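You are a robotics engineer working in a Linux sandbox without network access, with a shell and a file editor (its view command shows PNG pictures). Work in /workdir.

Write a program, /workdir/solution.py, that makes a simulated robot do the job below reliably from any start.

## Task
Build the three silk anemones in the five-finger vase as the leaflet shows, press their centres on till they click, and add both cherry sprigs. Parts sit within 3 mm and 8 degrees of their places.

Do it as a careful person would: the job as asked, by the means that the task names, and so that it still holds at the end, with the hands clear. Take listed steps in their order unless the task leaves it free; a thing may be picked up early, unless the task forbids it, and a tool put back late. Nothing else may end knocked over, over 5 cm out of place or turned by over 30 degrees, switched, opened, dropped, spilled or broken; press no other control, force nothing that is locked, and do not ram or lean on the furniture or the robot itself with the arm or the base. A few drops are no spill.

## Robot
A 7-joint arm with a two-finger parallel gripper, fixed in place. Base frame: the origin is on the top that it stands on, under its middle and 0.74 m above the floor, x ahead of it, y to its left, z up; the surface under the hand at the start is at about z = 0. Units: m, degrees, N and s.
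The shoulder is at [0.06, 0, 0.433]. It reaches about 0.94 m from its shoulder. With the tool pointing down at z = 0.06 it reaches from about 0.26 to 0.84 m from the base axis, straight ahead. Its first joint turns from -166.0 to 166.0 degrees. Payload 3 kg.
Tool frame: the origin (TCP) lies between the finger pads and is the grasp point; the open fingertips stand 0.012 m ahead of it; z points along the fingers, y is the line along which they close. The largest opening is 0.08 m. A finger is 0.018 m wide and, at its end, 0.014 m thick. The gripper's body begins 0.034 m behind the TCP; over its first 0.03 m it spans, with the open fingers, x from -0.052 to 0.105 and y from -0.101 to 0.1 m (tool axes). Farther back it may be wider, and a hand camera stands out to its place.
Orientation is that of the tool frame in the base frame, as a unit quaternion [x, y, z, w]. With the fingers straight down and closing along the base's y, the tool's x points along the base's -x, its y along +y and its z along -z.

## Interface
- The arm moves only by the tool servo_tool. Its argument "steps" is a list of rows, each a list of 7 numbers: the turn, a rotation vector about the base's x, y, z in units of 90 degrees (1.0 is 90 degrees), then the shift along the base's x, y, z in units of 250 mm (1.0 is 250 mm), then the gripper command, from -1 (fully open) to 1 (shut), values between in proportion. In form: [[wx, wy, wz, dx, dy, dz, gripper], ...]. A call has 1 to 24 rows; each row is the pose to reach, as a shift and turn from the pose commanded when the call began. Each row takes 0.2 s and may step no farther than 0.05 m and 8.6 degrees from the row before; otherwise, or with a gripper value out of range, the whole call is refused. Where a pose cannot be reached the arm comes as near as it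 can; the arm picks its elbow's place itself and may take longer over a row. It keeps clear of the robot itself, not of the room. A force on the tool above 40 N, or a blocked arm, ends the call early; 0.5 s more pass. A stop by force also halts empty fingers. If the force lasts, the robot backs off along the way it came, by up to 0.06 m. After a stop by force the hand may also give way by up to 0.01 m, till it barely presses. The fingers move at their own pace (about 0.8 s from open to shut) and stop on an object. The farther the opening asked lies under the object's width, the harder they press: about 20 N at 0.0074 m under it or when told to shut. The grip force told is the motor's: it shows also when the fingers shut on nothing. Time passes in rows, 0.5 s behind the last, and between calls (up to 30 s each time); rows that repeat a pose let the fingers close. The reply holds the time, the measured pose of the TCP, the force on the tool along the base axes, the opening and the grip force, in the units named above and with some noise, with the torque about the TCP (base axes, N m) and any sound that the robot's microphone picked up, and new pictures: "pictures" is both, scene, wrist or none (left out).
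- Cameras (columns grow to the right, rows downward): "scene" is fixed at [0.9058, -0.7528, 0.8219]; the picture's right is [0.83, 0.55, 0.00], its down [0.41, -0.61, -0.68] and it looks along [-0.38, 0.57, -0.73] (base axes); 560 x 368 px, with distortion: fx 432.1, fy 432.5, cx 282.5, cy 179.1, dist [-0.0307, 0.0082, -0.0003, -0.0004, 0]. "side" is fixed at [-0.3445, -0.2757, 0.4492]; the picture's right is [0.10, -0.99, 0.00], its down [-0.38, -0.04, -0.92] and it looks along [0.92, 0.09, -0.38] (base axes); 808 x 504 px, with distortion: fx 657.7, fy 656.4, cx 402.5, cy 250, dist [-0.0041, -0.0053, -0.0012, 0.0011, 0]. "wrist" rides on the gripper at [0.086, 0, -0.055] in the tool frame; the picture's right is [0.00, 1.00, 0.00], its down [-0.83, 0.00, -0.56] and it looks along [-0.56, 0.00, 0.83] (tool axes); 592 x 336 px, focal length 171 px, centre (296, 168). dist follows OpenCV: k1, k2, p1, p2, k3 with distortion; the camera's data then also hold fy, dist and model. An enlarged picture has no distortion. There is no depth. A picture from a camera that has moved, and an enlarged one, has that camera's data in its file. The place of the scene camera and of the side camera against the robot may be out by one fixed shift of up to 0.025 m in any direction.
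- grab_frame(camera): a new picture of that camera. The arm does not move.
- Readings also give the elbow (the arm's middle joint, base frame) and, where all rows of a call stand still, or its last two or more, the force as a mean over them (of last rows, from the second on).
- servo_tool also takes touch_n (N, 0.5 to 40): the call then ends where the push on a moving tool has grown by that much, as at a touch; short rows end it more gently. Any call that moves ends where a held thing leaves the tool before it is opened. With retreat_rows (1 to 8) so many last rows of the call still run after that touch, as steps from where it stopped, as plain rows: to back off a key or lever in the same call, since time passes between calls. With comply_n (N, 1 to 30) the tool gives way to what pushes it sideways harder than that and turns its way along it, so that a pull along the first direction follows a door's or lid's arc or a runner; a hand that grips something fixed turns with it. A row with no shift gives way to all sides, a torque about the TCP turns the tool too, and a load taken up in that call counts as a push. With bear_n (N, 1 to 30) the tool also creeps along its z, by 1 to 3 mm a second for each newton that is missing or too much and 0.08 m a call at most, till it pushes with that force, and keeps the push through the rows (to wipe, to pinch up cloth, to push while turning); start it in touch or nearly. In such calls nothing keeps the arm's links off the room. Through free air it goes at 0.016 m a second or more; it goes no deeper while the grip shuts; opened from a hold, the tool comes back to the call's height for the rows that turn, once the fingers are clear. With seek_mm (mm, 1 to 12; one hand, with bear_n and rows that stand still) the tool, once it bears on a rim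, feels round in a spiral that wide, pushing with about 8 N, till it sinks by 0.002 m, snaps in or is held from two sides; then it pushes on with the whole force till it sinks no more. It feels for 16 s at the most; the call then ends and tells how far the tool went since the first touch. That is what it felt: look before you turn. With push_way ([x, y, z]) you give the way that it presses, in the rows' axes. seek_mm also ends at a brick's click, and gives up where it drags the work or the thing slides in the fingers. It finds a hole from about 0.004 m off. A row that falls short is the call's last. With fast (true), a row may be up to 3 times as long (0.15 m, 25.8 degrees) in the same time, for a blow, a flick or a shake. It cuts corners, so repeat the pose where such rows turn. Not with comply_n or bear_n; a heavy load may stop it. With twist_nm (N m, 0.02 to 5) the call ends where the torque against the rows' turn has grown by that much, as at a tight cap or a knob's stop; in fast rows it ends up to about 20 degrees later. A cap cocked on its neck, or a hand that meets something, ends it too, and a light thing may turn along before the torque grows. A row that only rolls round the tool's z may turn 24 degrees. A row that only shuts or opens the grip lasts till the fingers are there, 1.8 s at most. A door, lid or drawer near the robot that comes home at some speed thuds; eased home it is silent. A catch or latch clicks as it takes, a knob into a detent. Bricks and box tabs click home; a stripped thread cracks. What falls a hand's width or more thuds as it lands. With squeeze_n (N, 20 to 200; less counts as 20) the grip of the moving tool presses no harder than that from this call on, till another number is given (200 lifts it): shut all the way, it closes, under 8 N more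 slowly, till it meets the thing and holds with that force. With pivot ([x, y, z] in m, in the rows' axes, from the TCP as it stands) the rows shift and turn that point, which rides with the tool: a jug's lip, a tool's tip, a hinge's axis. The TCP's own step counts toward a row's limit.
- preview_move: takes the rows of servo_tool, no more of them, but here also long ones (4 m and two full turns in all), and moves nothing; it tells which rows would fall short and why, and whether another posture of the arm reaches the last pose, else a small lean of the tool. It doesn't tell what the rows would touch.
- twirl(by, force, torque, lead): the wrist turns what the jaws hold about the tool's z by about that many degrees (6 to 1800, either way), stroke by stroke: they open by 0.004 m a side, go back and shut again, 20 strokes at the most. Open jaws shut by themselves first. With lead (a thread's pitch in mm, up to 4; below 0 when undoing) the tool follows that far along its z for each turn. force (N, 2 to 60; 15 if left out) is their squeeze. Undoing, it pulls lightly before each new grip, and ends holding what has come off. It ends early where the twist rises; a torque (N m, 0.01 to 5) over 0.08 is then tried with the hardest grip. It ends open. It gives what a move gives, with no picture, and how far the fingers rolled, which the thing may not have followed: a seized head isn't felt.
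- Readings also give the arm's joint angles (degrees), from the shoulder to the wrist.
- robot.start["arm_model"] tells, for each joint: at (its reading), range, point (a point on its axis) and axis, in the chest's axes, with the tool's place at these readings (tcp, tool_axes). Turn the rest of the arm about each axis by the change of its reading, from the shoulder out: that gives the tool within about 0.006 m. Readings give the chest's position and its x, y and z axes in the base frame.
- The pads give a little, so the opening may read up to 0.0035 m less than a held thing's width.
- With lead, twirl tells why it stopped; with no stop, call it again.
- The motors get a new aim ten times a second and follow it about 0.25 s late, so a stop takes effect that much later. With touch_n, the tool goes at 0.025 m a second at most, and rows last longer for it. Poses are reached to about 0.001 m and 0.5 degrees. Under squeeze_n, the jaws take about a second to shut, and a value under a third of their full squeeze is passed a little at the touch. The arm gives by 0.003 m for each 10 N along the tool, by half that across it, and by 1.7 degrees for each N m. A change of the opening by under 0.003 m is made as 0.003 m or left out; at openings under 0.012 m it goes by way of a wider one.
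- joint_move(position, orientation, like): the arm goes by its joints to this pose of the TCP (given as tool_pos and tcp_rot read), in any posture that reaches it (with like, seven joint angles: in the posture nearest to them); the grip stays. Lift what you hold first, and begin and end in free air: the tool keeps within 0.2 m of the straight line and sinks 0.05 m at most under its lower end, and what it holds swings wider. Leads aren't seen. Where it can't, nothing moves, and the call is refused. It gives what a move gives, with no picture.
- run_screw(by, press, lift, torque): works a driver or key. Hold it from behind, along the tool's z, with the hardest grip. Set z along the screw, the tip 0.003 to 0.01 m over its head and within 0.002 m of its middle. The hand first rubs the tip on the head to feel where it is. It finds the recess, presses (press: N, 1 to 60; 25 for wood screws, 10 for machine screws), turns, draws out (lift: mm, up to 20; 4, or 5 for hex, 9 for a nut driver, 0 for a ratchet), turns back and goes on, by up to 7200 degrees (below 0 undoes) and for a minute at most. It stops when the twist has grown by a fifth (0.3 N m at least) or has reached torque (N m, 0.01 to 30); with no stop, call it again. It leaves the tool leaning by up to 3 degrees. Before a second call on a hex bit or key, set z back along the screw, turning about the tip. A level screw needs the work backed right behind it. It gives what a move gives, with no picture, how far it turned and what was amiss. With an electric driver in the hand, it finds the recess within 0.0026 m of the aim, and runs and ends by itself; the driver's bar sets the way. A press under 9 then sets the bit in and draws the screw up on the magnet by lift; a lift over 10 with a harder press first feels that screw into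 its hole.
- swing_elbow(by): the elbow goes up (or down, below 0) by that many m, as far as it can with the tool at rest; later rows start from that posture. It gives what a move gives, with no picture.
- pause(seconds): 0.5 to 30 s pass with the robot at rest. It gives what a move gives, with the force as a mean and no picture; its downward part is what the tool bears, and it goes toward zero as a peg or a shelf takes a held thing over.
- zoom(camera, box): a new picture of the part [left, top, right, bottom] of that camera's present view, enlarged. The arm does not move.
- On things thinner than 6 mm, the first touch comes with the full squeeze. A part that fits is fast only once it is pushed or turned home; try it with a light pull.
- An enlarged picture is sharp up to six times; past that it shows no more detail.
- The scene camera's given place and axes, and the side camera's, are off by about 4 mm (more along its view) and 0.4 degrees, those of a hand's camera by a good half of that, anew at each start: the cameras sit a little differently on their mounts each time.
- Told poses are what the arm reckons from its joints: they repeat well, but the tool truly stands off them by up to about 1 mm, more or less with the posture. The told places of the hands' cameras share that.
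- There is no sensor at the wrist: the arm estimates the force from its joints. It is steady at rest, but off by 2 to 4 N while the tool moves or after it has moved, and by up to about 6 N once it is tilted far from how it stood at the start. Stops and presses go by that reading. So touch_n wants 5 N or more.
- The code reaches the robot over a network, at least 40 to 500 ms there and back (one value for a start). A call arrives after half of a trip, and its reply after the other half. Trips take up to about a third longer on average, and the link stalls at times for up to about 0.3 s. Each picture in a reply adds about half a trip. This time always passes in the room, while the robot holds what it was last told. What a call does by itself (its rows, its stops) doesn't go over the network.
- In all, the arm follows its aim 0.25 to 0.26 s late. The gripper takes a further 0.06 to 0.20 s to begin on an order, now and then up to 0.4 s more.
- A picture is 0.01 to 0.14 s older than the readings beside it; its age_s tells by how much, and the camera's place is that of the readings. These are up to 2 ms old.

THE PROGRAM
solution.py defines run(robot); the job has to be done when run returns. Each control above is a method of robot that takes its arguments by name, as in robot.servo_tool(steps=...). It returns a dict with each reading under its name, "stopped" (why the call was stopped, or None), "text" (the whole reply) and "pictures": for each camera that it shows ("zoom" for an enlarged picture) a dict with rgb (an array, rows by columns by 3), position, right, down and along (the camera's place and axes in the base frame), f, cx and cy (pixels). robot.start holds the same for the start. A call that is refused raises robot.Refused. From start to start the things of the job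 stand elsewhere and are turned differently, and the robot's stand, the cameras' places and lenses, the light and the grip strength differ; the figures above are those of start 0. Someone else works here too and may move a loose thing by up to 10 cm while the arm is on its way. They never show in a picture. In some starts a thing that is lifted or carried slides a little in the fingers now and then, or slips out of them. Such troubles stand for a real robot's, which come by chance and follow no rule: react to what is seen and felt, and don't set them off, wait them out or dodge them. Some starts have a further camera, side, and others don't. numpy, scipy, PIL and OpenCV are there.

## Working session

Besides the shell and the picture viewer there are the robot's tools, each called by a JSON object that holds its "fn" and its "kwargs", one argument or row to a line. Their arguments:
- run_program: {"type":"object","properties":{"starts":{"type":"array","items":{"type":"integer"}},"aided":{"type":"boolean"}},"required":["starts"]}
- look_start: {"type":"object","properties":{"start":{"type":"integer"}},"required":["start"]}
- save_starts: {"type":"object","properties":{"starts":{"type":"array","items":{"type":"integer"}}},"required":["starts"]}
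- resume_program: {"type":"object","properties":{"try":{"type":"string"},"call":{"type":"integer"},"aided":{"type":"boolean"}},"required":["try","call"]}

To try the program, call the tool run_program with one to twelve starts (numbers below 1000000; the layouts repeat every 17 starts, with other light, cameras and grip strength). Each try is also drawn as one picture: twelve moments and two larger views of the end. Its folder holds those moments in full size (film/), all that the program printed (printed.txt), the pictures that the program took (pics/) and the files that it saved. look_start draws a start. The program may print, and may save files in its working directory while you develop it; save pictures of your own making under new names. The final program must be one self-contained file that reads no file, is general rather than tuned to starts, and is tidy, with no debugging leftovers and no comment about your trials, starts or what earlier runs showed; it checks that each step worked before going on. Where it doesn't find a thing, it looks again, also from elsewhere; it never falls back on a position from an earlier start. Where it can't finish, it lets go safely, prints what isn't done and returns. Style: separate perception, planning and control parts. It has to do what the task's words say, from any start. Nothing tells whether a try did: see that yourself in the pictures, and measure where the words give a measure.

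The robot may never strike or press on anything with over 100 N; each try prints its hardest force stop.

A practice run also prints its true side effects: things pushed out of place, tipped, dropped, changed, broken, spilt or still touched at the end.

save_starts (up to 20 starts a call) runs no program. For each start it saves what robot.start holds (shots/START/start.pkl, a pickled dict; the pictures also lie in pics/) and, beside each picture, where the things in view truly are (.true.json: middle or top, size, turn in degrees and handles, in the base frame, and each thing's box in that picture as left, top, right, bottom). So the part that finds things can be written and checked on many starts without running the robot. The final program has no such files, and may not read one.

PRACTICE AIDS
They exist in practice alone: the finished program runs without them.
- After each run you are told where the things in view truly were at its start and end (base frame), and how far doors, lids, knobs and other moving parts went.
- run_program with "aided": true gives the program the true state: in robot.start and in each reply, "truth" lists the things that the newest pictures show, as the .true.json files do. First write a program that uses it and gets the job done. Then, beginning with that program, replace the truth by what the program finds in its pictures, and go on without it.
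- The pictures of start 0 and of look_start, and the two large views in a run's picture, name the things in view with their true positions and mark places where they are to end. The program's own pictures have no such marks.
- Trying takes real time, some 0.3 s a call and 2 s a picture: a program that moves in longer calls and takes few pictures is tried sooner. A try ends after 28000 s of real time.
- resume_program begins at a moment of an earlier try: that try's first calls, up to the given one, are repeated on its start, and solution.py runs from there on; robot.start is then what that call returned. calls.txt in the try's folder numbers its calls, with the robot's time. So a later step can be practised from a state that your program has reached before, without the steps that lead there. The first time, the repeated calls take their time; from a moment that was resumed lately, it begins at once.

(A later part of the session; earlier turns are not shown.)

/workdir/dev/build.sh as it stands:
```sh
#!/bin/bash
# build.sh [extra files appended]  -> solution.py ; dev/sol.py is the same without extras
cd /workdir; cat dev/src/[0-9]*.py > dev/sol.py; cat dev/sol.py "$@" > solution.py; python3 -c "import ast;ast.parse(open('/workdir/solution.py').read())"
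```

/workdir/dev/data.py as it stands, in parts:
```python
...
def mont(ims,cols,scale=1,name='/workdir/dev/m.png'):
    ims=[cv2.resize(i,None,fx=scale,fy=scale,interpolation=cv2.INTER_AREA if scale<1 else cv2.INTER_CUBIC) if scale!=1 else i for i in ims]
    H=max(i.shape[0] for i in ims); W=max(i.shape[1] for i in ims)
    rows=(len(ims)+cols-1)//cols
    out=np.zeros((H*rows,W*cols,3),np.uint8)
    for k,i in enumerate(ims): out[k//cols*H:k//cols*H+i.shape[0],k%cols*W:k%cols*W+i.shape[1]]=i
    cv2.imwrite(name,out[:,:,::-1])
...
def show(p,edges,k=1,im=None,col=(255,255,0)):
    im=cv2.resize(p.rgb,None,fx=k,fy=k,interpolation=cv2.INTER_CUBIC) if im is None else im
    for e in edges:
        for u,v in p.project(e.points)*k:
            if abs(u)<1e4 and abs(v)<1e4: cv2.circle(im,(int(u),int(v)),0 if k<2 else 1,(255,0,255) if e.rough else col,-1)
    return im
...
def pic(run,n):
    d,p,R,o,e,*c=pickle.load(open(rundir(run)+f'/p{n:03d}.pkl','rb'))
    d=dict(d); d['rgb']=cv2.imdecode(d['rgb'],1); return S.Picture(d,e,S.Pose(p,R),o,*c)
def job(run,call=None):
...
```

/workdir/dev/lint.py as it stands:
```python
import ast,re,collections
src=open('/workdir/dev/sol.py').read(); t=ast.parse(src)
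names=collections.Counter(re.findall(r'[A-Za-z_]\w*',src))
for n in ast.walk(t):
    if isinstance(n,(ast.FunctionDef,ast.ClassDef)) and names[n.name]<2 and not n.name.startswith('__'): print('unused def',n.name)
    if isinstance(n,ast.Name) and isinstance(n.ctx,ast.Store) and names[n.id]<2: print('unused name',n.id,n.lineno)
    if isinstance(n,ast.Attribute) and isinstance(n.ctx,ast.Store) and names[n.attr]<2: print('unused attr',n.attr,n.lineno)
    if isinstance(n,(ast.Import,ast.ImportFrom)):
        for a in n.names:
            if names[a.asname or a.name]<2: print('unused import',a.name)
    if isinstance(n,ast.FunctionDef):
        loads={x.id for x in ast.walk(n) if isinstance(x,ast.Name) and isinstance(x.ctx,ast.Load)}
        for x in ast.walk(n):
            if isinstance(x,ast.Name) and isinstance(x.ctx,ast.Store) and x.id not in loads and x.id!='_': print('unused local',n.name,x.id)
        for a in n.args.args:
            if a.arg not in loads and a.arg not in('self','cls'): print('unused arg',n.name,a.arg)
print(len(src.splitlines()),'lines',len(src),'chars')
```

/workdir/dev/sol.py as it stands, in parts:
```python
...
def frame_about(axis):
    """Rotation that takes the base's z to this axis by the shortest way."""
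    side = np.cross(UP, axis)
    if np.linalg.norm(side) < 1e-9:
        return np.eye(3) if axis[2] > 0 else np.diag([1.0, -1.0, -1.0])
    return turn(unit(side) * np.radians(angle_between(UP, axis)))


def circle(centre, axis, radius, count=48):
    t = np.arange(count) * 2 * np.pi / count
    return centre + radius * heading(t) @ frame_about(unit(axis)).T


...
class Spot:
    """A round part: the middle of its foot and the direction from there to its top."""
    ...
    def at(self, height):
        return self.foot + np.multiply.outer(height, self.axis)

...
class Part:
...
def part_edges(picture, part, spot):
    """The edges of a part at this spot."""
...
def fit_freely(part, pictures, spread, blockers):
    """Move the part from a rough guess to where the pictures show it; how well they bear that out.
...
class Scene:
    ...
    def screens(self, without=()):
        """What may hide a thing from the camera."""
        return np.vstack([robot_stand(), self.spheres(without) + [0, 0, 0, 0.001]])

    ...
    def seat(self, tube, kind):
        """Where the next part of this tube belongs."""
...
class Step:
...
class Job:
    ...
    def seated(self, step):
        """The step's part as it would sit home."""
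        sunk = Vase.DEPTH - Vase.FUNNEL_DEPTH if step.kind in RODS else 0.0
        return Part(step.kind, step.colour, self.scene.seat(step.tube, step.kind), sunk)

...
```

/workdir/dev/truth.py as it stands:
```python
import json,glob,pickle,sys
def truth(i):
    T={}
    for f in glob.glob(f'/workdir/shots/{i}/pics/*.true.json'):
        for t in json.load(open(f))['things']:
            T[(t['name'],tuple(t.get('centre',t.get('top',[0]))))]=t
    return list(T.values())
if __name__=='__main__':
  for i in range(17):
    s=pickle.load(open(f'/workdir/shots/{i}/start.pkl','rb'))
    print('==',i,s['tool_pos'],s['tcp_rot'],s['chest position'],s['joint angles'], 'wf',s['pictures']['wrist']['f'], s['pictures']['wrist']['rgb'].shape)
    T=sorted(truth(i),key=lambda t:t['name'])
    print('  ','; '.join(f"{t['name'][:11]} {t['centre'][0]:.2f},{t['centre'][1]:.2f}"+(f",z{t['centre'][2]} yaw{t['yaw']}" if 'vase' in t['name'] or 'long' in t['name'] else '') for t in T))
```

```bash
cd /workdir/dev; cat > perch3.py <<'E'
from data import *
import time
C=[('083_start213',500,4,S.SMALL_RING,'blue',(130,131)),('083_start213',583,4,S.CENTRE,'dark',(149,150)),('083_start214',534,4,S.SMALL_RING,'blue',(131,132)),('083_start214',578,2,S.SMALL_RING,'white',(137,138)),('083_start214',742,4,S.CENTRE,'dark',(191,192)),('083_start216',355,0,S.SMALL_RING,'red',(81,82)),('083_start216',678,4,S.CENTRE,'dark',(158,159))]
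ims=[]
for run,call,tube,kind,col,ns in C:
    j=job(run,call); s=j.scene; stack=s.stacks[tube]; P=[pic(run,n) for n in ns]; bl=s.screens(stack+[s.vase]); seat=j.seated(S.Step(tube,kind,col)); t=time.time()
    ax=seat.spot.axis; above=seat.spot.at(0.01); F=S.frame_about(ax); res=[]
    for side in S.circle(np.zeros(3),ax,1.0,8):
        for off,tilt in ((kind.radius,0),(0.012,35),(0.012,-35),(0.012,70),(0.012,-70)):
            a=ax*np.cos(np.radians(tilt))+side*np.sin(np.radians(tilt)); mid=seat.spot.at(0.008+kind.height/2)+side*off
            part=S.Part(kind,col,S.Spot(mid-a*kind.height/2,a)); r=S.fit_freely(part,P,[0.008]*3+[12]*3,bl)
            res.append((r,tilt,((part.middle-seat.middle)@F*1e3).round(1),(part.spot.axis@F).round(2),part))
    res.sort(key=lambda r:-r[0]); print(run,kind.name,col,round(time.time()-t,1))
    for r in res[:4]: print('   %.2f'%r[0],*r[1:4])
    ims+=[show(p,S.part_edges(p,res[0][4],res[0][4].spot))[:,96:496] for p in P]
mont(ims,4,0.65)
E
python3 perch3.py
```

```text
083_start213 small ring blue 7.1
   0.89 35 [ 0.4  0.2 -0.2] [-0.01  0.02  1.  ]
   0.89 -35 [ 0.4  0.2 -0.2] [0.   0.02 1.  ]
   0.89 -35 [ 0.4  0.3 -0.2] [0.   0.03 1.  ]
   0.89 -35 [ 0.5  0.2 -0.2] [0.   0.02 1.  ]
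083_start213 centre dark 9.5
   0.40 70 [-13.7   1.6   0.3] [-0.87 -0.05  0.5 ]
   0.35 35 [-13.3   2.1   4.1] [-0.78 -0.01  0.63]
   0.00 0 [-2.6  7.6  6.2] [ 0.08 -0.06  0.99]
   0.00 35 [ 8.5 11.3 25.9] [ 0.7  -0.11  0.71]
083_start214 small ring blue 7.1
   0.95 35 [-0.1  0.5  4.4] [-0.   -0.14  0.99]
   0.95 -35 [ 0.6  0.7 -0.7] [0.   0.03 1.  ]
   0.95 -35 [ 0.6  0.8 -0.8] [0.   0.04 1.  ]
   0.95 35 [ 0.6  0.7 -0.7] [-0.01  0.03  1.  ]
083_start214 small ring white 7.0
   0.68 35 [-0.8  0.7 -4.7] [-0.05 -0.    1.  ]
   0.68 -35 [-0.7  0.7 -4.7] [-0.01 -0.    1.  ]
   0.68 -35 [-0.8  0.8 -4.7] [-0.03  0.01  1.  ]
   0.68 -35 [-0.7  0.8 -4.7] [-0.02  0.    1.  ]
083_start214 centre dark 9.6
   0.00 0 [-4.5  6.2  7.5] [0.08 0.02 1.  ]
   0.00 35 [ 6.3 -0.5 32.5] [0.66 0.19 0.72]
   0.00 -35 [16.2  1.6  3.6] [-0.54 -0.01  0.84]
   0.00 70 [ 8.  -0.7 27. ] [0.92 0.14 0.38]
083_start216 small ring red 7.1
   0.67 0 [ 0.6 -2.2 -2.6] [ 0.08 -0.18  0.98]
   0.59 0 [-1.2  0.6  2. ] [ 0.13 -0.11  0.98]
   0.46 -35 [1.5 0.2 2. ] [0.29 0.24 0.93]
   0.46 35 [  3.5 -12.    8. ] [ 0.21 -0.31  0.93]
083_start216 centre dark 9.0
   0.24 70 [-20.    3.5  -4.2] [-0.63 -0.7   0.33]
   0.00 0 [ 5.6 -6.4 20.1] [0.12 0.04 0.99]
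   0.00 35 [ 3.4 -7.5 22.3] [0.66 0.01 0.75]
   0.00 -35 [11.9 -2.7  7.1] [-0.68 -0.03  0.73]
```

View /workdir/dev/m.png

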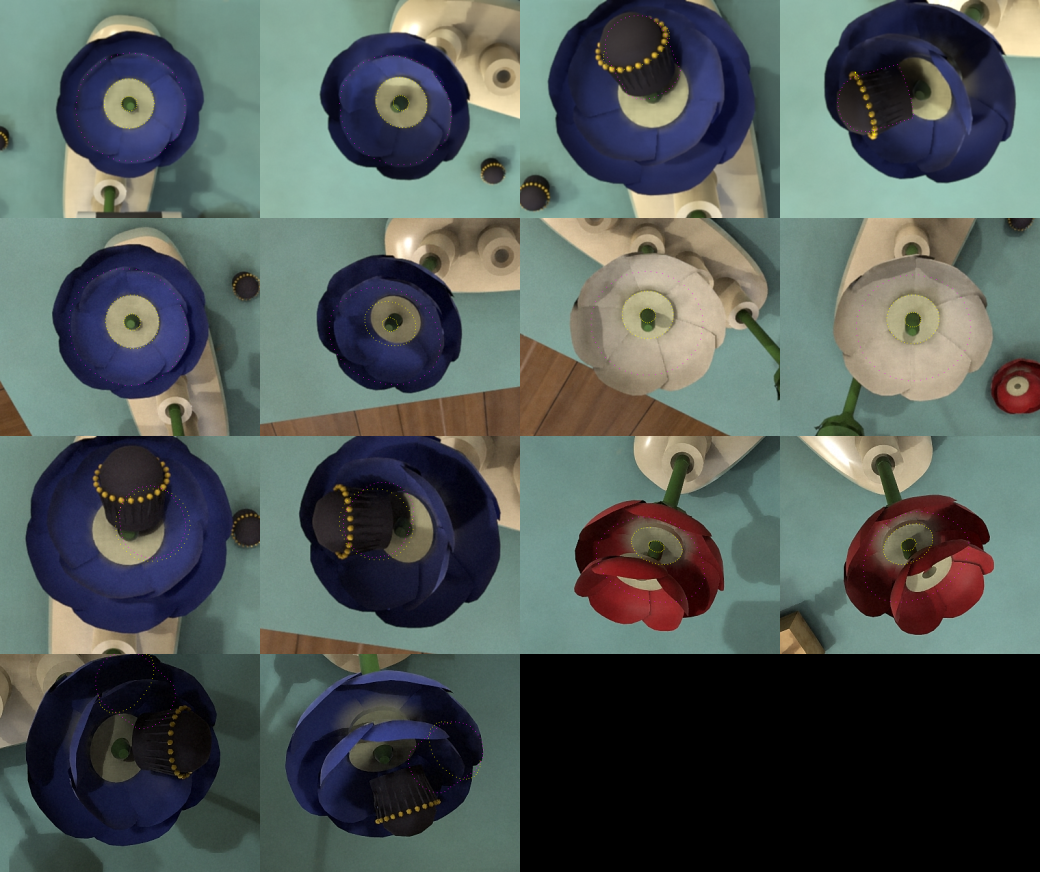

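```bash
cd /workdir; dev/build.sh; python3 dev/lint.py; awk 'length>120' dev/src/*.py; cp solution.py dev/final_b.py; grep -c "_log\|pickle" solution.py; diff dev/final_a.py dev/final_b.py | grep -c '^[<>]'
```

```text
2930 lines 145837 chars
0
85
```

{"fn": "run_program", "kwargs": {
  "starts": [1013,1014,1015,1016,1017,1018,1019,1020,1021,1022,1023,1024]
}}

```text
start 1013: the program ran to its end; ended at 960 s after 681 calls; force stops 0; side effects: none; picture: runs/084_start1013/film.png
truly, at the start (base frame, m): five-finger vase middle [0.484, -0.325, 0.04], turned -4.0 degrees; short flower stem middle [0.076, -0.246, 0.065], turned 12.0 degrees; calyx middle [0.338, -0.371, 0.005], turned -2.0 degrees; large petal ring middle [0.658, -0.273, 0.009], turned -142.0 degrees; small petal ring middle [0.677, -0.129, 0.008], turned -82.0 degrees; long flower stem middle [0.205, -0.219, 0.083], turned 12.0 degrees; calyx middle [0.036, -0.309, 0.005], turned 66.0 degrees; large petal ring middle [0.782, -0.306, 0.009], turned 91.0 degrees; small petal ring middle [0.872, -0.162, 0.008], turned 174.0 degrees; short flower stem middle [0.119, -0.237, 0.065], turned 12.0 degrees; calyx middle [0.239, -0.344, 0.005], turned 27.0 degrees; large petal ring middle [0.539, -0.142, 0.009], turned 56.0 degrees; small petal ring middle [0.695, -0.375, 0.008], turned 29.0 degrees; cherry blossom sprig middle [0.248, -0.21, 0.063], turned 12.0 degrees; cherry blossom sprig middle [0.162, -0.228, 0.063], turned 12.0 degrees; flower centre middle [0.444, -0.248, 0.01], turned -46.0 degrees
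truly, at the end (base frame, m): five-finger vase middle [0.484, -0.325, 0.04], turned -4.0 degrees; short flower stem middle [0.577, -0.332, 0.106], turned 74.0 degrees; calyx middle [0.484, -0.325, 0.182], turned 48.0 degrees; large petal ring middle [0.592, -0.333, 0.156], turned -130.0 degrees; small petal ring middle [0.592, -0.333, 0.158], turned -123.0 degrees; long flower stem middle [0.484, -0.325, 0.126], turned 15.0 degrees; calyx middle [0.38, -0.318, 0.142], turned 116.0 degrees; large petal ring middle [0.484, -0.325, 0.196], turned 82.0 degrees; small petal ring middle [0.485, -0.325, 0.199], turned -78.0 degrees; short flower stem middle [0.392, -0.319, 0.106], turned 86.0 degrees; calyx middle [0.588, -0.333, 0.142], turned 55.0 degrees; large petal ring middle [0.376, -0.318, 0.155], turned 54.0 degrees; small petal ring middle [0.376, -0.318, 0.158], turned 29.0 degrees; cherry blossom sprig middle [0.531, -0.328, 0.105], turned 86.0 degrees; cherry blossom sprig middle [0.438, -0.322, 0.105], turned -92.0 degrees; flower centre middle [0.484, -0.325, 0.206], turned -14.0 degrees
Done: three anemones and two sprigs stand in the vase.

start 1014: the program ran to its end; ended at 855 s after 647 calls; force stops 0; side effects: none; picture: runs/084_start1014/film.png
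truly, at the start (base frame, m): five-finger vase middle [0.374, -0.292, 0.04], turned 168.0 degrees; short flower stem middle [0.153, -0.191, 0.065], turned 0.0 degrees; calyx middle [0.095, -0.279, 0.005], turned -75.0 degrees; large petal ring middle [0.753, -0.262, 0.009], turned 31.0 degrees; small petal ring middle [0.776, -0.405, 0.008], turned -158.0 degrees; long flower stem middle [0.285, -0.192, 0.083], turned 0.0 degrees; calyx middle [0.205, -0.257, 0.005], turned -62.0 degrees; large petal ring middle [0.641, -0.284, 0.009], turned 137.0 degrees; small petal ring middle [0.514, -0.404, 0.008], turned 149.0 degrees; short flower stem middle [0.197, -0.192, 0.065], turned 0.0 degrees; calyx middle [0.169, -0.386, 0.005], turned -54.0 degrees; large petal ring middle [0.52, -0.098, 0.009], turned 62.0 degrees; small petal ring middle [0.624, -0.191, 0.008], turned -138.0 degrees; cherry blossom sprig middle [0.329, -0.192, 0.063], turned 0.0 degrees; cherry blossom sprig middle [0.241, -0.192, 0.063], turned 0.0 degrees; flower centre middle [0.149, -0.269, 0.01], turned 140.0 degrees
truly, at the end (base frame, m): five-finger vase middle [0.374, -0.291, 0.04], turned 167.0 degrees; short flower stem middle [0.284, -0.269, 0.106], turned -1.0 degrees; calyx middle [0.273, -0.266, 0.142], turned -78.0 degrees; large petal ring middle [0.479, -0.316, 0.155], turned 17.0 degrees; small petal ring middle [0.48, -0.316, 0.158], turned -139.0 degrees; long flower stem middle [0.374, -0.291, 0.126], turned -14.0 degrees; calyx middle [0.373, -0.29, 0.182], turned -3.0 degrees; large petal ring middle [0.374, -0.291, 0.196], turned 85.0 degrees; small petal ring middle [0.373, -0.291, 0.199], turned 119.0 degrees; short flower stem middle [0.464, -0.312, 0.106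], turned -43.0 degrees; calyx middle [0.475, -0.315, 0.142], turned -63.0 degrees; large petal ring middle [0.27, -0.265, 0.156], turned -174.0 degrees; small petal ring middle [0.269, -0.266, 0.158], turned 33.0 degrees; cherry blossom sprig middle [0.419, -0.301, 0.105], turned 21.0 degrees; cherry blossom sprig middle [0.329, -0.28, 0.106], turned -27.0 degrees; flower centre middle [0.267, -0.265, 0.165], turned -130.0 degrees
Done: three anemones and two sprigs stand in the vase.

start 1015: the program ran to its end; ended at 930 s after 679 calls; force stops 0; side effects: none; picture: runs/084_start1015/film.png
truly, at the start (base frame, m): five-finger vase middle [0.394, -0.004, 0.04], turned -79.0 degrees; short flower stem middle [0.066, -0.169, 0.065], turned -6.0 degrees; calyx middle [0.233, -0.265, 0.005], turned 31.0 degrees; large petal ring middle [0.76, -0.308, 0.009], turned -168.0 degrees; small petal ring middle [0.532, -0.364, 0.008], turned -27.0 degrees; long flower stem middle [0.197, -0.183, 0.083], turned -6.0 degrees; calyx middle [0.3, -0.049, 0.005], turned 120.0 degrees; large petal ring middle [0.605, -0.223, 0.009], turned -90.0 degrees; small petal ring middle [0.859, -0.165, 0.008], turned 72.0 degrees; short flower stem middle [0.11, -0.174, 0.065], turned -6.0 degrees; calyx middle [0.428, -0.216, 0.005], turned 77.0 degrees; large petal ring middle [0.702, -0.198, 0.009], turned 120.0 degrees; small petal ring middle [0.607, -0.298, 0.008], turned -11.0 degrees; cherry blossom sprig middle [0.241, -0.187, 0.063], turned -6.0 degrees; cherry blossom sprig middle [0.153, -0.178, 0.063], turned -6.0 degrees; flower centre middle [0.343, -0.338, 0.01], turned -145.0 degrees
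truly, at the end (base frame, m): five-finger vase middle [0.394, -0.004, 0.04], turned -79.0 degrees; short flower stem middle [0.411, -0.095, 0.106], turned 101.0 degrees; calyx middle [0.414, -0.106, 0.142], turned 47.0 degrees; large petal ring middle [0.414, -0.11, 0.155], turned 172.0 degrees; small petal ring middle [0.415, -0.111, 0.158], turned -38.0 degrees; long flower stem middle [0.394, -0.004, 0.126], turned 84.0 degrees; calyx middle [0.394, -0.004, 0.182], turned 68.0 degrees; large petal ring middle [0.394, -0.005, 0.196], turned -79.0 degrees; small petal ring middle [0.394, -0.004, 0.199], turned -58.0 degrees; short flower stem middle [0.376, 0.087, 0.106], turned 11.0 degrees; calyx middle [0.374, 0.098, 0.142], turned 109.0 degrees; large petal ring middle [0.373, 0.102, 0.155], turned -152.0 degrees; small petal ring middle [0.374, 0.103, 0.158], turned 76.0 degrees; cherry blossom sprig middle [0.403, -0.05, 0.105], turned -80.0 degrees; cherry blossom sprig middle [0.385, 0.042, 0.105], turned 131.0 degrees; flower centre middle [0.415, -0.113, 0.165], turned -146.0 degrees
Done: three anemones and two sprigs stand in the vase.

start 1016: the program ran to its end; ended at 983 s after 676 calls; force stops 0; side effects: none; picture: runs/084_start1016/film.png
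truly, at the start (base frame, m): five-finger vase middle [0.36, -0.176, 0.04], turned 97.0 degrees; short flower stem middle [0.042, -0.283, 0.065], turned 14.0 degrees; calyx middle [0.362, -0.374, 0.005], turned -121.0 degrees; large petal ring middle [0.667, -0.127, 0.009], turned 27.0 degrees; small petal ring middle [0.502, -0.379, 0.008], turned 118.0 degrees; long flower stem middle [0.17, -0.252, 0.083], turned 14.0 degrees; calyx middle [0.174, -0.364, 0.005], turned 1.0 degrees; large petal ring middle [0.663, -0.351, 0.009], turned 67.0 degrees; small petal ring middle [0.863, -0.17, 0.008], turned -2.0 degrees; short flower stem middle [0.084, -0.273, 0.065], turned 14.0 degrees; calyx middle [0.11, -0.426, 0.005], turned -16.0 degrees; large petal ring middle [0.554, -0.275, 0.009], turned 66.0 degrees; small petal ring middle [0.77, -0.321, 0.008], turned -69.0 degrees; cherry blossom sprig middle [0.213, -0.241, 0.063], turned 14.0 degrees; cherry blossom sprig middle [0.127, -0.262, 0.063], turned 14.0 degrees; flower centre middle [0.192, -0.076, 0.01], turned 106.0 degrees
truly, at the end (base frame, m): five-finger vase middle [0.36, -0.176, 0.04], turned 97.0 degrees; short flower stem middle [0.371, -0.268, 0.106], turned 128.0 degrees; calyx middle [0.347, -0.073, 0.142], turned -93.0 degrees; large petal ring middle [0.373, -0.284, 0.155], turned -11.0 degrees; small petal ring middle [0.373, -0.284, 0.158], turned 142.0 degrees; long flower stem middle [0.36, -0.176, 0.126], turned 26.0 degrees; calyx middle [0.36, -0.176, 0.182], turned -48.0 degrees; large petal ring middle [0.359, -0.176, 0.196], turned 68.0 degrees; small petal ring middle [0.359, -0.176, 0.199], turned 168.0 degrees; short flower stem middle [0.349, -0.084, 0.106], turned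 115.0 degrees; calyx middle [0.372, -0.28, 0.142], turned 25.0 degrees; large petal ring middle [0.347, -0.07, 0.156], turned 108.0 degrees; small petal ring middle [0.347, -0.069, 0.159], turned -179.0 degrees; cherry blossom sprig middle [0.365, -0.222, 0.105], turned -52.0 degrees; cherry blossom sprig middle [0.354, -0.13, 0.105], turned 157.0 degrees; flower centre middle [0.347, -0.067, 0.165], turned -106.0 degrees
Done: three anemones and two sprigs stand in the vase.

start 1017: the program ran to its end; ended at 1057 s after 744 calls; force stops 2, the hardest at 50 N; side effects: none; picture: runs/084_start1017/film.png
truly, at the start (base frame, m): five-finger vase middle [0.393, -0.195, 0.04], turned -180.0 degrees; short flower stem middle [0.064, -0.153, 0.065], turned -6.0 degrees; calyx middle [-0.019, -0.188, 0.005], turned 17.0 degrees; large petal ring middle [0.403, -0.397, 0.009], turned -15.0 degrees; small petal ring middle [0.716, -0.273, 0.008], turned -37.0 degrees; long flower stem middle [0.195, -0.167, 0.083], turned -6.0 degrees; calyx middle [0.394, -0.096, 0.005], turned 112.0 degrees; large petal ring middle [0.831, -0.208, 0.009], turned 25.0 degrees; small petal ring middle [0.556, -0.246, 0.008], turned -12.0 degrees; short flower stem middle [0.108, -0.157, 0.065], turned -6.0 degrees; calyx middle [0.271, -0.408, 0.005], turned 153.0 degrees; large petal ring middle [0.559, -0.361, 0.009], turned 108.0 degrees; small petal ring middle [0.748, -0.403, 0.008], turned -32.0 degrees; cherry blossom sprig middle [0.239, -0.171, 0.063], turned -6.0 degrees; cherry blossom sprig middle [0.152, -0.162, 0.063], turned -6.0 degrees; flower centre middle [0.188, -0.034, 0.01], turned 127.0 degrees
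truly, at the end (base frame, m): five-finger vase middle [0.393, -0.195, 0.04], turned -180.0 degrees; short flower stem middle [0.301, -0.195, 0.106], turned 80.0 degrees; calyx middle [0.393, -0.196, 0.182], turned 84.0 degrees; large petal ring middle [0.286, -0.195, 0.156], turned -26.0 degrees; small petal ring middle [0.285, -0.195, 0.159], turned 3.0 degrees; long flower stem middle [0.393, -0.195, 0.126], turned 2.0 degrees; calyx middle [0.497, -0.195, 0.142], turned -146.0 degrees; large petal ring middle [0.393, -0.195, 0.196], turned 125.0 degrees; small petal ring middle [0.393, -0.195, 0.199], turned 104.0 degrees; short flower stem middle [0.485, -0.195, 0.106], turned -19.0 degrees; calyx middle [0.289, -0.195, 0.142], turned 163.0 degrees; large petal ring middle [0.5, -0.195, 0.156], turned -172.0 degrees; small petal ring middle [0.501, -0.195, 0.158], turned 29.0 degrees; cherry blossom sprig middle [0.439, -0.195, 0.105], turned -122.0 degrees; cherry blossom sprig middle [0.347, -0.195, 0.105], turned -90.0 degrees; flower centre middle [0.393, -0.195, 0.206], turned 47.0 degrees
Done: three anemones and two sprigs stand in the vase.

start 1018: the program ran to its end; ended at 936 s after 676 calls; force stops 0; side effects: none; picture: runs/084_start1018/film.png
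truly, at the start (base frame, m): five-finger vase middle [0.518, -0.197, 0.04], turned 92.0 degrees; short flower stem middle [0.202, -0.087, 0.065], turned -2.0 degrees; calyx middle [0.204, -0.268, 0.005], turned -54.0 degrees; large petal ring middle [0.804, -0.042, 0.009], turned 76.0 degrees; small petal ring middle [0.784, -0.195, 0.008], turned -163.0 degrees; long flower stem middle [0.334, -0.091, 0.083], turned -2.0 degrees; calyx middle [0.17, -0.323, 0.005], turned 99.0 degrees; large petal ring middle [0.701, -0.308, 0.009], turned -153.0 degrees; small petal ring middle [0.613, -0.296, 0.008], turned 94.0 degrees; short flower stem middle [0.246, -0.088, 0.065], turned -2.0 degrees; calyx middle [0.449, -0.021, 0.005], turned -33.0 degrees; large petal ring middle [0.64, -0.103, 0.009], turned -134.0 degrees; small petal ring middle [0.83, -0.128, 0.008], turned 2.0 degrees; cherry blossom sprig middle [0.378, -0.092, 0.063], turned -2.0 degrees; cherry blossom sprig middle [0.29, -0.089, 0.063], turned -2.0 degrees; flower centre middle [0.343, -0.23, 0.01], turned 26.0 degrees
truly, at the end (base frame, m): five-finger vase middle [0.518, -0.197, 0.04], turned 92.0 degrees; short flower stem middle [0.514, -0.105, 0.106], turned -13.0 degrees; calyx middle [0.517, -0.198, 0.182], turned -34.0 degrees; large petal ring middle [0.522, -0.305, 0.156], turned 35.0 degrees; small petal ring middle [0.522, -0.305, 0.158], turned 159.0 degrees; long flower stem middle [0.518, -0.198, 0.126], turned -28.0 degrees; calyx middle [0.513, -0.094, 0.142], turned -161.0 degrees; large petal ring middle [0.518, -0.197, 0.196], turned -144.0 degrees; small petal ring middle [0.518, -0.198, 0.199], turned 56.0 degrees; short flower stem middle [0.521, -0.29, 0.106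], turned -14.0 degrees; calyx middle [0.522, -0.301, 0.142], turned -72.0 degrees; large petal ring middle [0.513, -0.09, 0.156], turned -174.0 degrees; small petal ring middle [0.513, -0.089, 0.158], turned 41.0 degrees; cherry blossom sprig middle [0.519, -0.244, 0.105], turned -118.0 degrees; cherry blossom sprig middle [0.516, -0.151, 0.106], turned 101.0 degrees; flower centre middle [0.522, -0.307, 0.165], turned 14.0 degrees
Done: three anemones and two sprigs stand in the vase.

start 1019: the program ran to its end; ended at 1066 s after 675 calls; force stops 0; side effects: none; picture: runs/084_start1019/film.png
truly, at the start (base frame, m): five-finger vase middle [0.485, 0.23, 0.04], turned -128.0 degrees; short flower stem middle [0.178, 0.106, 0.065], turned 41.0 degrees; calyx middle [0.291, 0.369, 0.005], turned 99.0 degrees; large petal ring middle [0.752, 0.411, 0.009], turned 48.0 degrees; small petal ring middle [0.684, 0.273, 0.008], turned -66.0 degrees; long flower stem middle [0.277, 0.193, 0.083], turned 41.0 degrees; calyx middle [0.314, 0.052, 0.005], turned -118.0 degrees; large petal ring middle [0.365, 0.296, 0.009], turned 8.0 degrees; small petal ring middle [0.612, 0.161, 0.008], turned 47.0 degrees; short flower stem middle [0.211, 0.135, 0.065], turned 41.0 degrees; calyx middle [0.308, -0.071, 0.005], turned 52.0 degrees; large petal ring middle [0.613, 0.506, 0.009], turned 91.0 degrees; small petal ring middle [0.58, 0.382, 0.008], turned -7.0 degrees; cherry blossom sprig middle [0.311, 0.222, 0.063], turned 41.0 degrees; cherry blossom sprig middle [0.244, 0.164, 0.063], turned 41.0 degrees; flower centre middle [0.475, 0.099, 0.01], turned -149.0 degrees
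truly, at the end (base frame, m): five-finger vase middle [0.485, 0.23, 0.04], turned -128.0 degrees; short flower stem middle [0.543, 0.303, 0.106], turned 28.0 degrees; calyx middle [0.421, 0.149, 0.142], turned 122.0 degrees; large petal ring middle [0.419, 0.146, 0.156], turned -79.0 degrees; small petal ring middle [0.419, 0.145, 0.158], turned -80.0 degrees; long flower stem middle [0.485, 0.23, 0.126], turned 2.0 degrees; calyx middle [0.55, 0.311, 0.142], turned -118.0 degrees; large petal ring middle [0.485, 0.23, 0.196], turned -62.0 degrees; small petal ring middle [0.485, 0.231, 0.199], turned 68.0 degrees; short flower stem middle [0.428, 0.158, 0.106], turned 43.0 degrees; calyx middle [0.485, 0.231, 0.182], turned 99.0 degrees; large petal ring middle [0.552, 0.315, 0.155], turned 51.0 degrees; small petal ring middle [0.553, 0.315, 0.158], turned -79.0 degrees; cherry blossom sprig middle [0.456, 0.194, 0.105], turned 51.0 degrees; cherry blossom sprig middle [0.514, 0.267, 0.105], turned 82.0 degrees; flower centre middle [0.485, 0.23, 0.206], turned -98.0 degrees
Done: three anemones and two sprigs stand in the vase.

start 1020: the program ran to its end; ended at 827 s after 636 calls; force stops 0; side effects: none; picture: runs/084_start1020/film.png
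truly, at the start (base frame, m): five-finger vase middle [0.414, -0.091, 0.04], turned 113.0 degrees; short flower stem middle [0.116, -0.239, 0.065], turned -5.0 degrees; calyx middle [0.28, -0.115, 0.005], turned -140.0 degrees; large petal ring middle [0.663, -0.184, 0.009], turned -86.0 degrees; small petal ring middle [0.807, -0.299, 0.008], turned -158.0 degrees; long flower stem middle [0.247, -0.25, 0.083], turned -5.0 degrees; calyx middle [0.473, -0.255, 0.005], turned -57.0 degrees; large petal ring middle [0.787, -0.162, 0.009], turned 142.0 degrees; small petal ring middle [0.585, -0.229, 0.008], turned 93.0 degrees; short flower stem middle [0.16, -0.243, 0.065], turned -5.0 degrees; calyx middle [0.35, -0.257, 0.005], turned 139.0 degrees; large petal ring middle [0.692, -0.359, 0.009], turned 139.0 degrees; small petal ring middle [0.496, -0.336, 0.008], turned 37.0 degrees; cherry blossom sprig middle [0.291, -0.254, 0.063], turned -5.0 degrees; cherry blossom sprig middle [0.203, -0.247, 0.063], turned -5.0 degrees; flower centre middle [0.53, -0.238, 0.01], turned 74.0 degrees
truly, at the end (base frame, m): five-finger vase middle [0.414, -0.091, 0.04], turned 113.0 degrees; short flower stem middle [0.378, -0.005, 0.106], turned 52.0 degrees; calyx middle [0.454, -0.186, 0.142], turned -89.0 degrees; large petal ring middle [0.455, -0.19, 0.156], turned -106.0 degrees; small petal ring middle [0.456, -0.191, 0.158], turned -175.0 degrees; long flower stem middle [0.414, -0.091, 0.126], turned 19.0 degrees; calyx middle [0.374, 0.006, 0.142], turned -65.0 degrees; large petal ring middle [0.415, -0.091, 0.196], turned 142.0 degrees; small petal ring middle [0.414, -0.091, 0.199], turned 92.0 degrees; short flower stem middle [0.45, -0.176, 0.106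], turned -14.0 degrees; calyx middle [0.415, -0.091, 0.182], turned 102.0 degrees; large petal ring middle [0.372, 0.009, 0.155], turned 162.0 degrees; small petal ring middle [0.372, 0.01, 0.158], turned 108.0 degrees; cherry blossom sprig middle [0.432, -0.133, 0.105], turned -97.0 degrees; cherry blossom sprig middle [0.396, -0.048, 0.105], turned 143.0 degrees; flower centre middle [0.414, -0.091, 0.206], turned 95.0 degrees
Done: three anemones and two sprigs stand in the vase.

start 1021: the program ran to its end; ended at 918 s after 683 calls; force stops 0; side effects: none; picture: runs/084_start1021/film.png
truly, at the start (base frame, m): five-finger vase middle [0.527, -0.178, 0.04], turned 122.0 degrees; short flower stem middle [0.84, -0.119, 0.065], turned 180.0 degrees; calyx middle [0.826, -0.023, 0.005], turned 94.0 degrees; large petal ring middle [0.206, -0.119, 0.009], turned 138.0 degrees; small petal ring middle [0.374, 0.048, 0.008], turned 127.0 degrees; long flower stem middle [0.708, -0.119, 0.083], turned 180.0 degrees; calyx middle [0.82, -0.178, 0.005], turned 41.0 degrees; large petal ring middle [0.197, 0.006, 0.009], turned -102.0 degrees; small petal ring middle [0.552, 0.063, 0.008], turned -147.0 degrees; short flower stem middle [0.796, -0.119, 0.065], turned 180.0 degrees; calyx middle [0.562, -0.024, 0.005], turned -31.0 degrees; large petal ring middle [0.327, -0.071, 0.009], turned -178.0 degrees; small petal ring middle [0.291, 0.007, 0.008], turned -23.0 degrees; cherry blossom sprig middle [0.664, -0.119, 0.063], turned 180.0 degrees; cherry blossom sprig middle [0.752, -0.119, 0.063], turned 180.0 degrees; flower centre middle [0.783, 0.047, 0.01], turned -27.0 degrees
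truly, at the end (base frame, m): five-finger vase middle [0.527, -0.178, 0.04], turned 122.0 degrees; short flower stem middle [0.478, -0.099, 0.106], turned -113.0 degrees; calyx middle [0.472, -0.09, 0.142], turned 103.0 degrees; large petal ring middle [0.584, -0.269, 0.155], turned -143.0 degrees; small petal ring middle [0.584, -0.27, 0.158], turned 78.0 degrees; long flower stem middle [0.527, -0.178, 0.126], turned 135.0 degrees; calyx middle [0.528, -0.178, 0.182], turned -48.0 degrees; large petal ring middle [0.527, -0.178, 0.196], turned -172.0 degrees; small petal ring middle [0.527, -0.178, 0.199], turned -176.0 degrees; short flower stem middle [0.576, -0.257, 0.106], turned 128.0 degrees; calyx middle [0.582, -0.266, 0.142], turned -27.0 degrees; large petal ring middle [0.47, -0.086, 0.155], turned 128.0 degrees; small petal ring middle [0.47, -0.086, 0.158], turned -105.0 degrees; cherry blossom sprig middle [0.551, -0.217, 0.106], turned -156.0 degrees; cherry blossom sprig middle [0.503, -0.139, 0.106], turned 15.0 degrees; flower centre middle [0.469, -0.085, 0.165], turned -35.0 degrees
Done: three anemones and two sprigs stand in the vase.

start 1022: the program ran to its end; ended at 952 s after 675 calls; force stops 0; side effects: none; picture: runs/084_start1022/film.png
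truly, at the start (base frame, m): five-finger vase middle [0.394, -0.279, 0.04], turned -91.0 degrees; short flower stem middle [0.103, -0.203, 0.065], turned -3.0 degrees; calyx middle [0.229, -0.283, 0.005], turned 49.0 degrees; large petal ring middle [0.532, -0.12, 0.009], turned -122.0 degrees; small petal ring middle [0.597, -0.25, 0.008], turned 172.0 degrees; long flower stem middle [0.235, -0.21, 0.083], turned -3.0 degrees; calyx middle [0.13, -0.344, 0.005], turned -156.0 degrees; large petal ring middle [0.726, -0.169, 0.009], turned -130.0 degrees; small petal ring middle [0.732, -0.269, 0.008], turned -138.0 degrees; short flower stem middle [0.147, -0.205, 0.065], turned -3.0 degrees; calyx middle [0.185, -0.002, 0.005], turned 78.0 degrees; large petal ring middle [0.407, -0.093, 0.009], turned 93.0 degrees; small petal ring middle [0.515, -0.341, 0.008], turned 140.0 degrees; cherry blossom sprig middle [0.279, -0.212, 0.063], turned -3.0 degrees; cherry blossom sprig middle [0.191, -0.208, 0.063], turned -3.0 degrees; flower centre middle [0.49, -0.239, 0.01], turned -149.0 degrees
truly, at the end (base frame, m): five-finger vase middle [0.394, -0.279, 0.04], turned -91.0 degrees; short flower stem middle [0.396, -0.186, 0.106], turned 31.0 degrees; calyx middle [0.395, -0.279, 0.182], turned 28.0 degrees; large petal ring middle [0.392, -0.386, 0.156], turned -163.0 degrees; small petal ring middle [0.392, -0.386, 0.159], turned 144.0 degrees; long flower stem middle [0.394, -0.279, 0.126], turned -4.0 degrees; calyx middle [0.396, -0.175, 0.142], turned -128.0 degrees; large petal ring middle [0.394, -0.279, 0.196], turned -160.0 degrees; small petal ring middle [0.394, -0.278, 0.199], turned -113.0 degrees; short flower stem middle [0.392, -0.371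, 0.106], turned -13.0 degrees; calyx middle [0.392, -0.382, 0.142], turned 174.0 degrees; large petal ring middle [0.396, -0.171, 0.155], turned -59.0 degrees; small petal ring middle [0.396, -0.17, 0.158], turned 101.0 degrees; cherry blossom sprig middle [0.393, -0.325, 0.105], turned -121.0 degrees; cherry blossom sprig middle [0.395, -0.233, 0.105], turned 125.0 degrees; flower centre middle [0.394, -0.279, 0.206], turned -170.0 degrees
Done: three anemones and two sprigs stand in the vase.

start 1023: the program ran to its end; ended at 1227 s after 714 calls; force stops 0; side effects: none; picture: runs/084_start1023/film.png
truly, at the start (base frame, m): five-finger vase middle [0.451, -0.011, 0.04], turned 95.0 degrees; short flower stem middle [0.177, -0.204, 0.065], turned 20.0 degrees; calyx middle [0.298, -0.323, 0.005], turned -109.0 degrees; large petal ring middle [0.776, -0.167, 0.009], turned -113.0 degrees; small petal ring middle [0.55, -0.08, 0.008], turned 34.0 degrees; long flower stem middle [0.301, -0.159, 0.083], turned 20.0 degrees; calyx middle [0.349, -0.073, 0.005], turned 171.0 degrees; large petal ring middle [0.551, -0.211, 0.009], turned -157.0 degrees; small petal ring middle [0.424, -0.167, 0.008], turned 7.0 degrees; short flower stem middle [0.218, -0.189, 0.065], turned 20.0 degrees; calyx middle [0.207, -0.267, 0.005], turned -12.0 degrees; large petal ring middle [0.387, -0.312, 0.009], turned -149.0 degrees; small petal ring middle [0.637, -0.308, 0.008], turned -49.0 degrees; cherry blossom sprig middle [0.342, -0.144, 0.063], turned 20.0 degrees; cherry blossom sprig middle [0.259, -0.174, 0.063], turned 20.0 degrees; flower centre middle [0.326, 0.001, 0.01], turned -124.0 degrees
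truly, at the end (base frame, m): five-finger vase middle [0.477, -0.055, 0.04], turned 91.0 degrees; short flower stem middle [0.474, 0.037, 0.106], turned 36.0 degrees; calyx middle [0.479, -0.16, 0.142], turned -94.0 degrees; large petal ring middle [0.479, -0.163, 0.155], turned -146.0 degrees; small petal ring middle [0.479, -0.164, 0.158], turned 73.0 degrees; long flower stem middle [0.477, -0.055, 0.126], turned 51.0 degrees; calyx middle [0.477, -0.056, 0.182], turned 111.0 degrees; large petal ring middle [0.476, -0.055, 0.196], turned -156.0 degrees; small petal ring middle [0.476, -0.055, 0.199], turned 117.0 degrees; short flower stem middle [0.479, -0.148, 0.106], turned 3.0 degrees; calyx middle [0.474, 0.049, 0.142], turned 86.0 degrees; large petal ring middle [0.474, 0.052, 0.155], turned -69.0 degrees; small petal ring middle [0.474, 0.053, 0.158], turned 17.0 degrees; cherry blossom sprig middle [0.477, -0.102, 0.105], turned 122.0 degrees; cherry blossom sprig middle [0.476, -0.009, 0.105], turned 121.0 degrees; flower centre middle [0.477, -0.055, 0.206], turned -124.0 degrees
Done: three anemones and two sprigs stand in the vase.

start 1024: the program ran to its end; ended at 888 s after 655 calls; force stops 0; side effects: none; picture: runs/084_start1024/film.png
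truly, at the start (base frame, m): five-finger vase middle [0.524, 0.069, 0.04], turned -89.0 degrees; short flower stem middle [0.234, 0.014, 0.065], turned 0.0 degrees; calyx middle [0.334, 0.136, 0.005], turned -132.0 degrees; large petal ring middle [0.53, -0.134, 0.009], turned 62.0 degrees; small petal ring middle [0.797, 0.07, 0.008], turned -19.0 degrees; long flower stem middle [0.366, 0.014, 0.083], turned 0.0 degrees; calyx middle [0.401, -0.047, 0.005], turned 44.0 degrees; large petal ring middle [0.741, -0.072, 0.009], turned -73.0 degrees; small petal ring middle [0.635, -0.186, 0.008], turned -16.0 degrees; short flower stem middle [0.278, 0.014, 0.065], turned 0.0 degrees; calyx middle [0.242, -0.127, 0.005], turned 87.0 degrees; large petal ring middle [0.884, -0.168, 0.009], turned -155.0 degrees; small petal ring middle [0.866, 0.02, 0.008], turned -88.0 degrees; cherry blossom sprig middle [0.41, 0.014, 0.063], turned 0.0 degrees; cherry blossom sprig middle [0.322, 0.014, 0.063], turned 0.0 degrees; flower centre middle [0.391, -0.098, 0.01], turned 17.0 degrees
truly, at the end (base frame, m): five-finger vase middle [0.524, 0.069, 0.04], turned -89.0 degrees; short flower stem middle [0.522, 0.162, 0.106], turned -32.0 degrees; large petal ring middle [0.525, -0.038, 0.155], turned 50.0 degrees; small petal ring middle [0.526, -0.039, 0.158], turned -57.0 degrees; long flower stem middle [0.523, 0.069, 0.126], turned -18.0 degrees; calyx middle [0.523, 0.069, 0.182], turned 113.0 degrees; large petal ring middle [0.523, 0.069, 0.196], turned -63.0 degrees; small petal ring middle [0.523, 0.069, 0.199], turned -2.0 degrees; short flower stem middle [0.525, -0.023, 0.106], turned 8.0 degrees; calyx middle [0.521, 0.173, 0.142], turned 123.0 degrees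; large petal ring middle [0.521, 0.177, 0.155], turned -91.0 degrees; small petal ring middle [0.522, 0.178, 0.158], turned -33.0 degrees; cherry blossom sprig middle [0.524, 0.023, 0.105], turned -149.0 degrees; cherry blossom sprig middle [0.522, 0.116, 0.105], turned 61.0 degrees; flower centre middle [0.525, -0.04, 0.165], turned -3.0 degrees; flower centre middle [0.521, 0.179, 0.165], turned 176.0 degrees
Done: three anemones and two sprigs stand in the vase.
```

```bash
cd /workdir; ls runs/084_start1017 runs/084_start1017/film; python3 -c "
from PIL import Image
print(Image.open('runs/084_start1017/film.png').size)"; grep -n -i "force\|stop\|block" runs/084_start1017/calls.txt | cut -c1-250 | head; cat dev/g.py; sed -n 1,5p runs/084_start1017/calls.txt | cut -c1-300
```

```text
runs/084_start1017:
calls.txt
film
film.png
pics
printed.txt
solution.py

runs/084_start1017/film:
00_0s.png
01_39s.png
02_84s.png
03_123s.png
04_174s.png
05_242s.png
06_370s.png
07_511s.png
08_666s.png
09_784s.png
10_918s.png
11_1057s.png
(1280, 1000)
"""g.py run cols scale a-b|n,n : montage of a plain run's pictures by call number"""
import sys,glob,os,cv2,numpy as np
from data import mont
def table(run):
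    d='/workdir/runs/'+run
    calls=[(int(l.split()[0]),l.split()[1]) for l in open(d+'/calls.txt') if l.split() and l.split()[0].isdigit() and l.split()[-1]=='zoom']
    files=sorted(glob.glob(d+'/pics/*_zoom.png'),key=lambda f:int(os.path.basename(f).split('_')[0]))
    return [(c,t,f) for (c,t),f in zip(calls,files)]
if __name__=='__main__':
    T=table(sys.argv[1]); want=set()
    for a in sys.argv[4].split(','):
        lo,hi=(a.split('-')+[a])[:2]; want|=set(range(int(lo),int(hi)+1))
    ims=[]
    for c,t,f in T:
        if c in want:
            im=cv2.imread(f)[:,:,::-1].copy()
            if not os.environ.get('W'): im=im[:,96:496].copy()
            cv2.putText(im,f'{c} {t}s',(4,22),0,0.7,(255,255,0),2); ims.append(im)
    mont(ims,int(sys.argv[2]),float(sys.argv[3]))
1 1.5 s servo_tool
2 5.0 s joint_move
3 5.1 s zoom
4 7.2 s joint_move
5 7.3 s zoom
```

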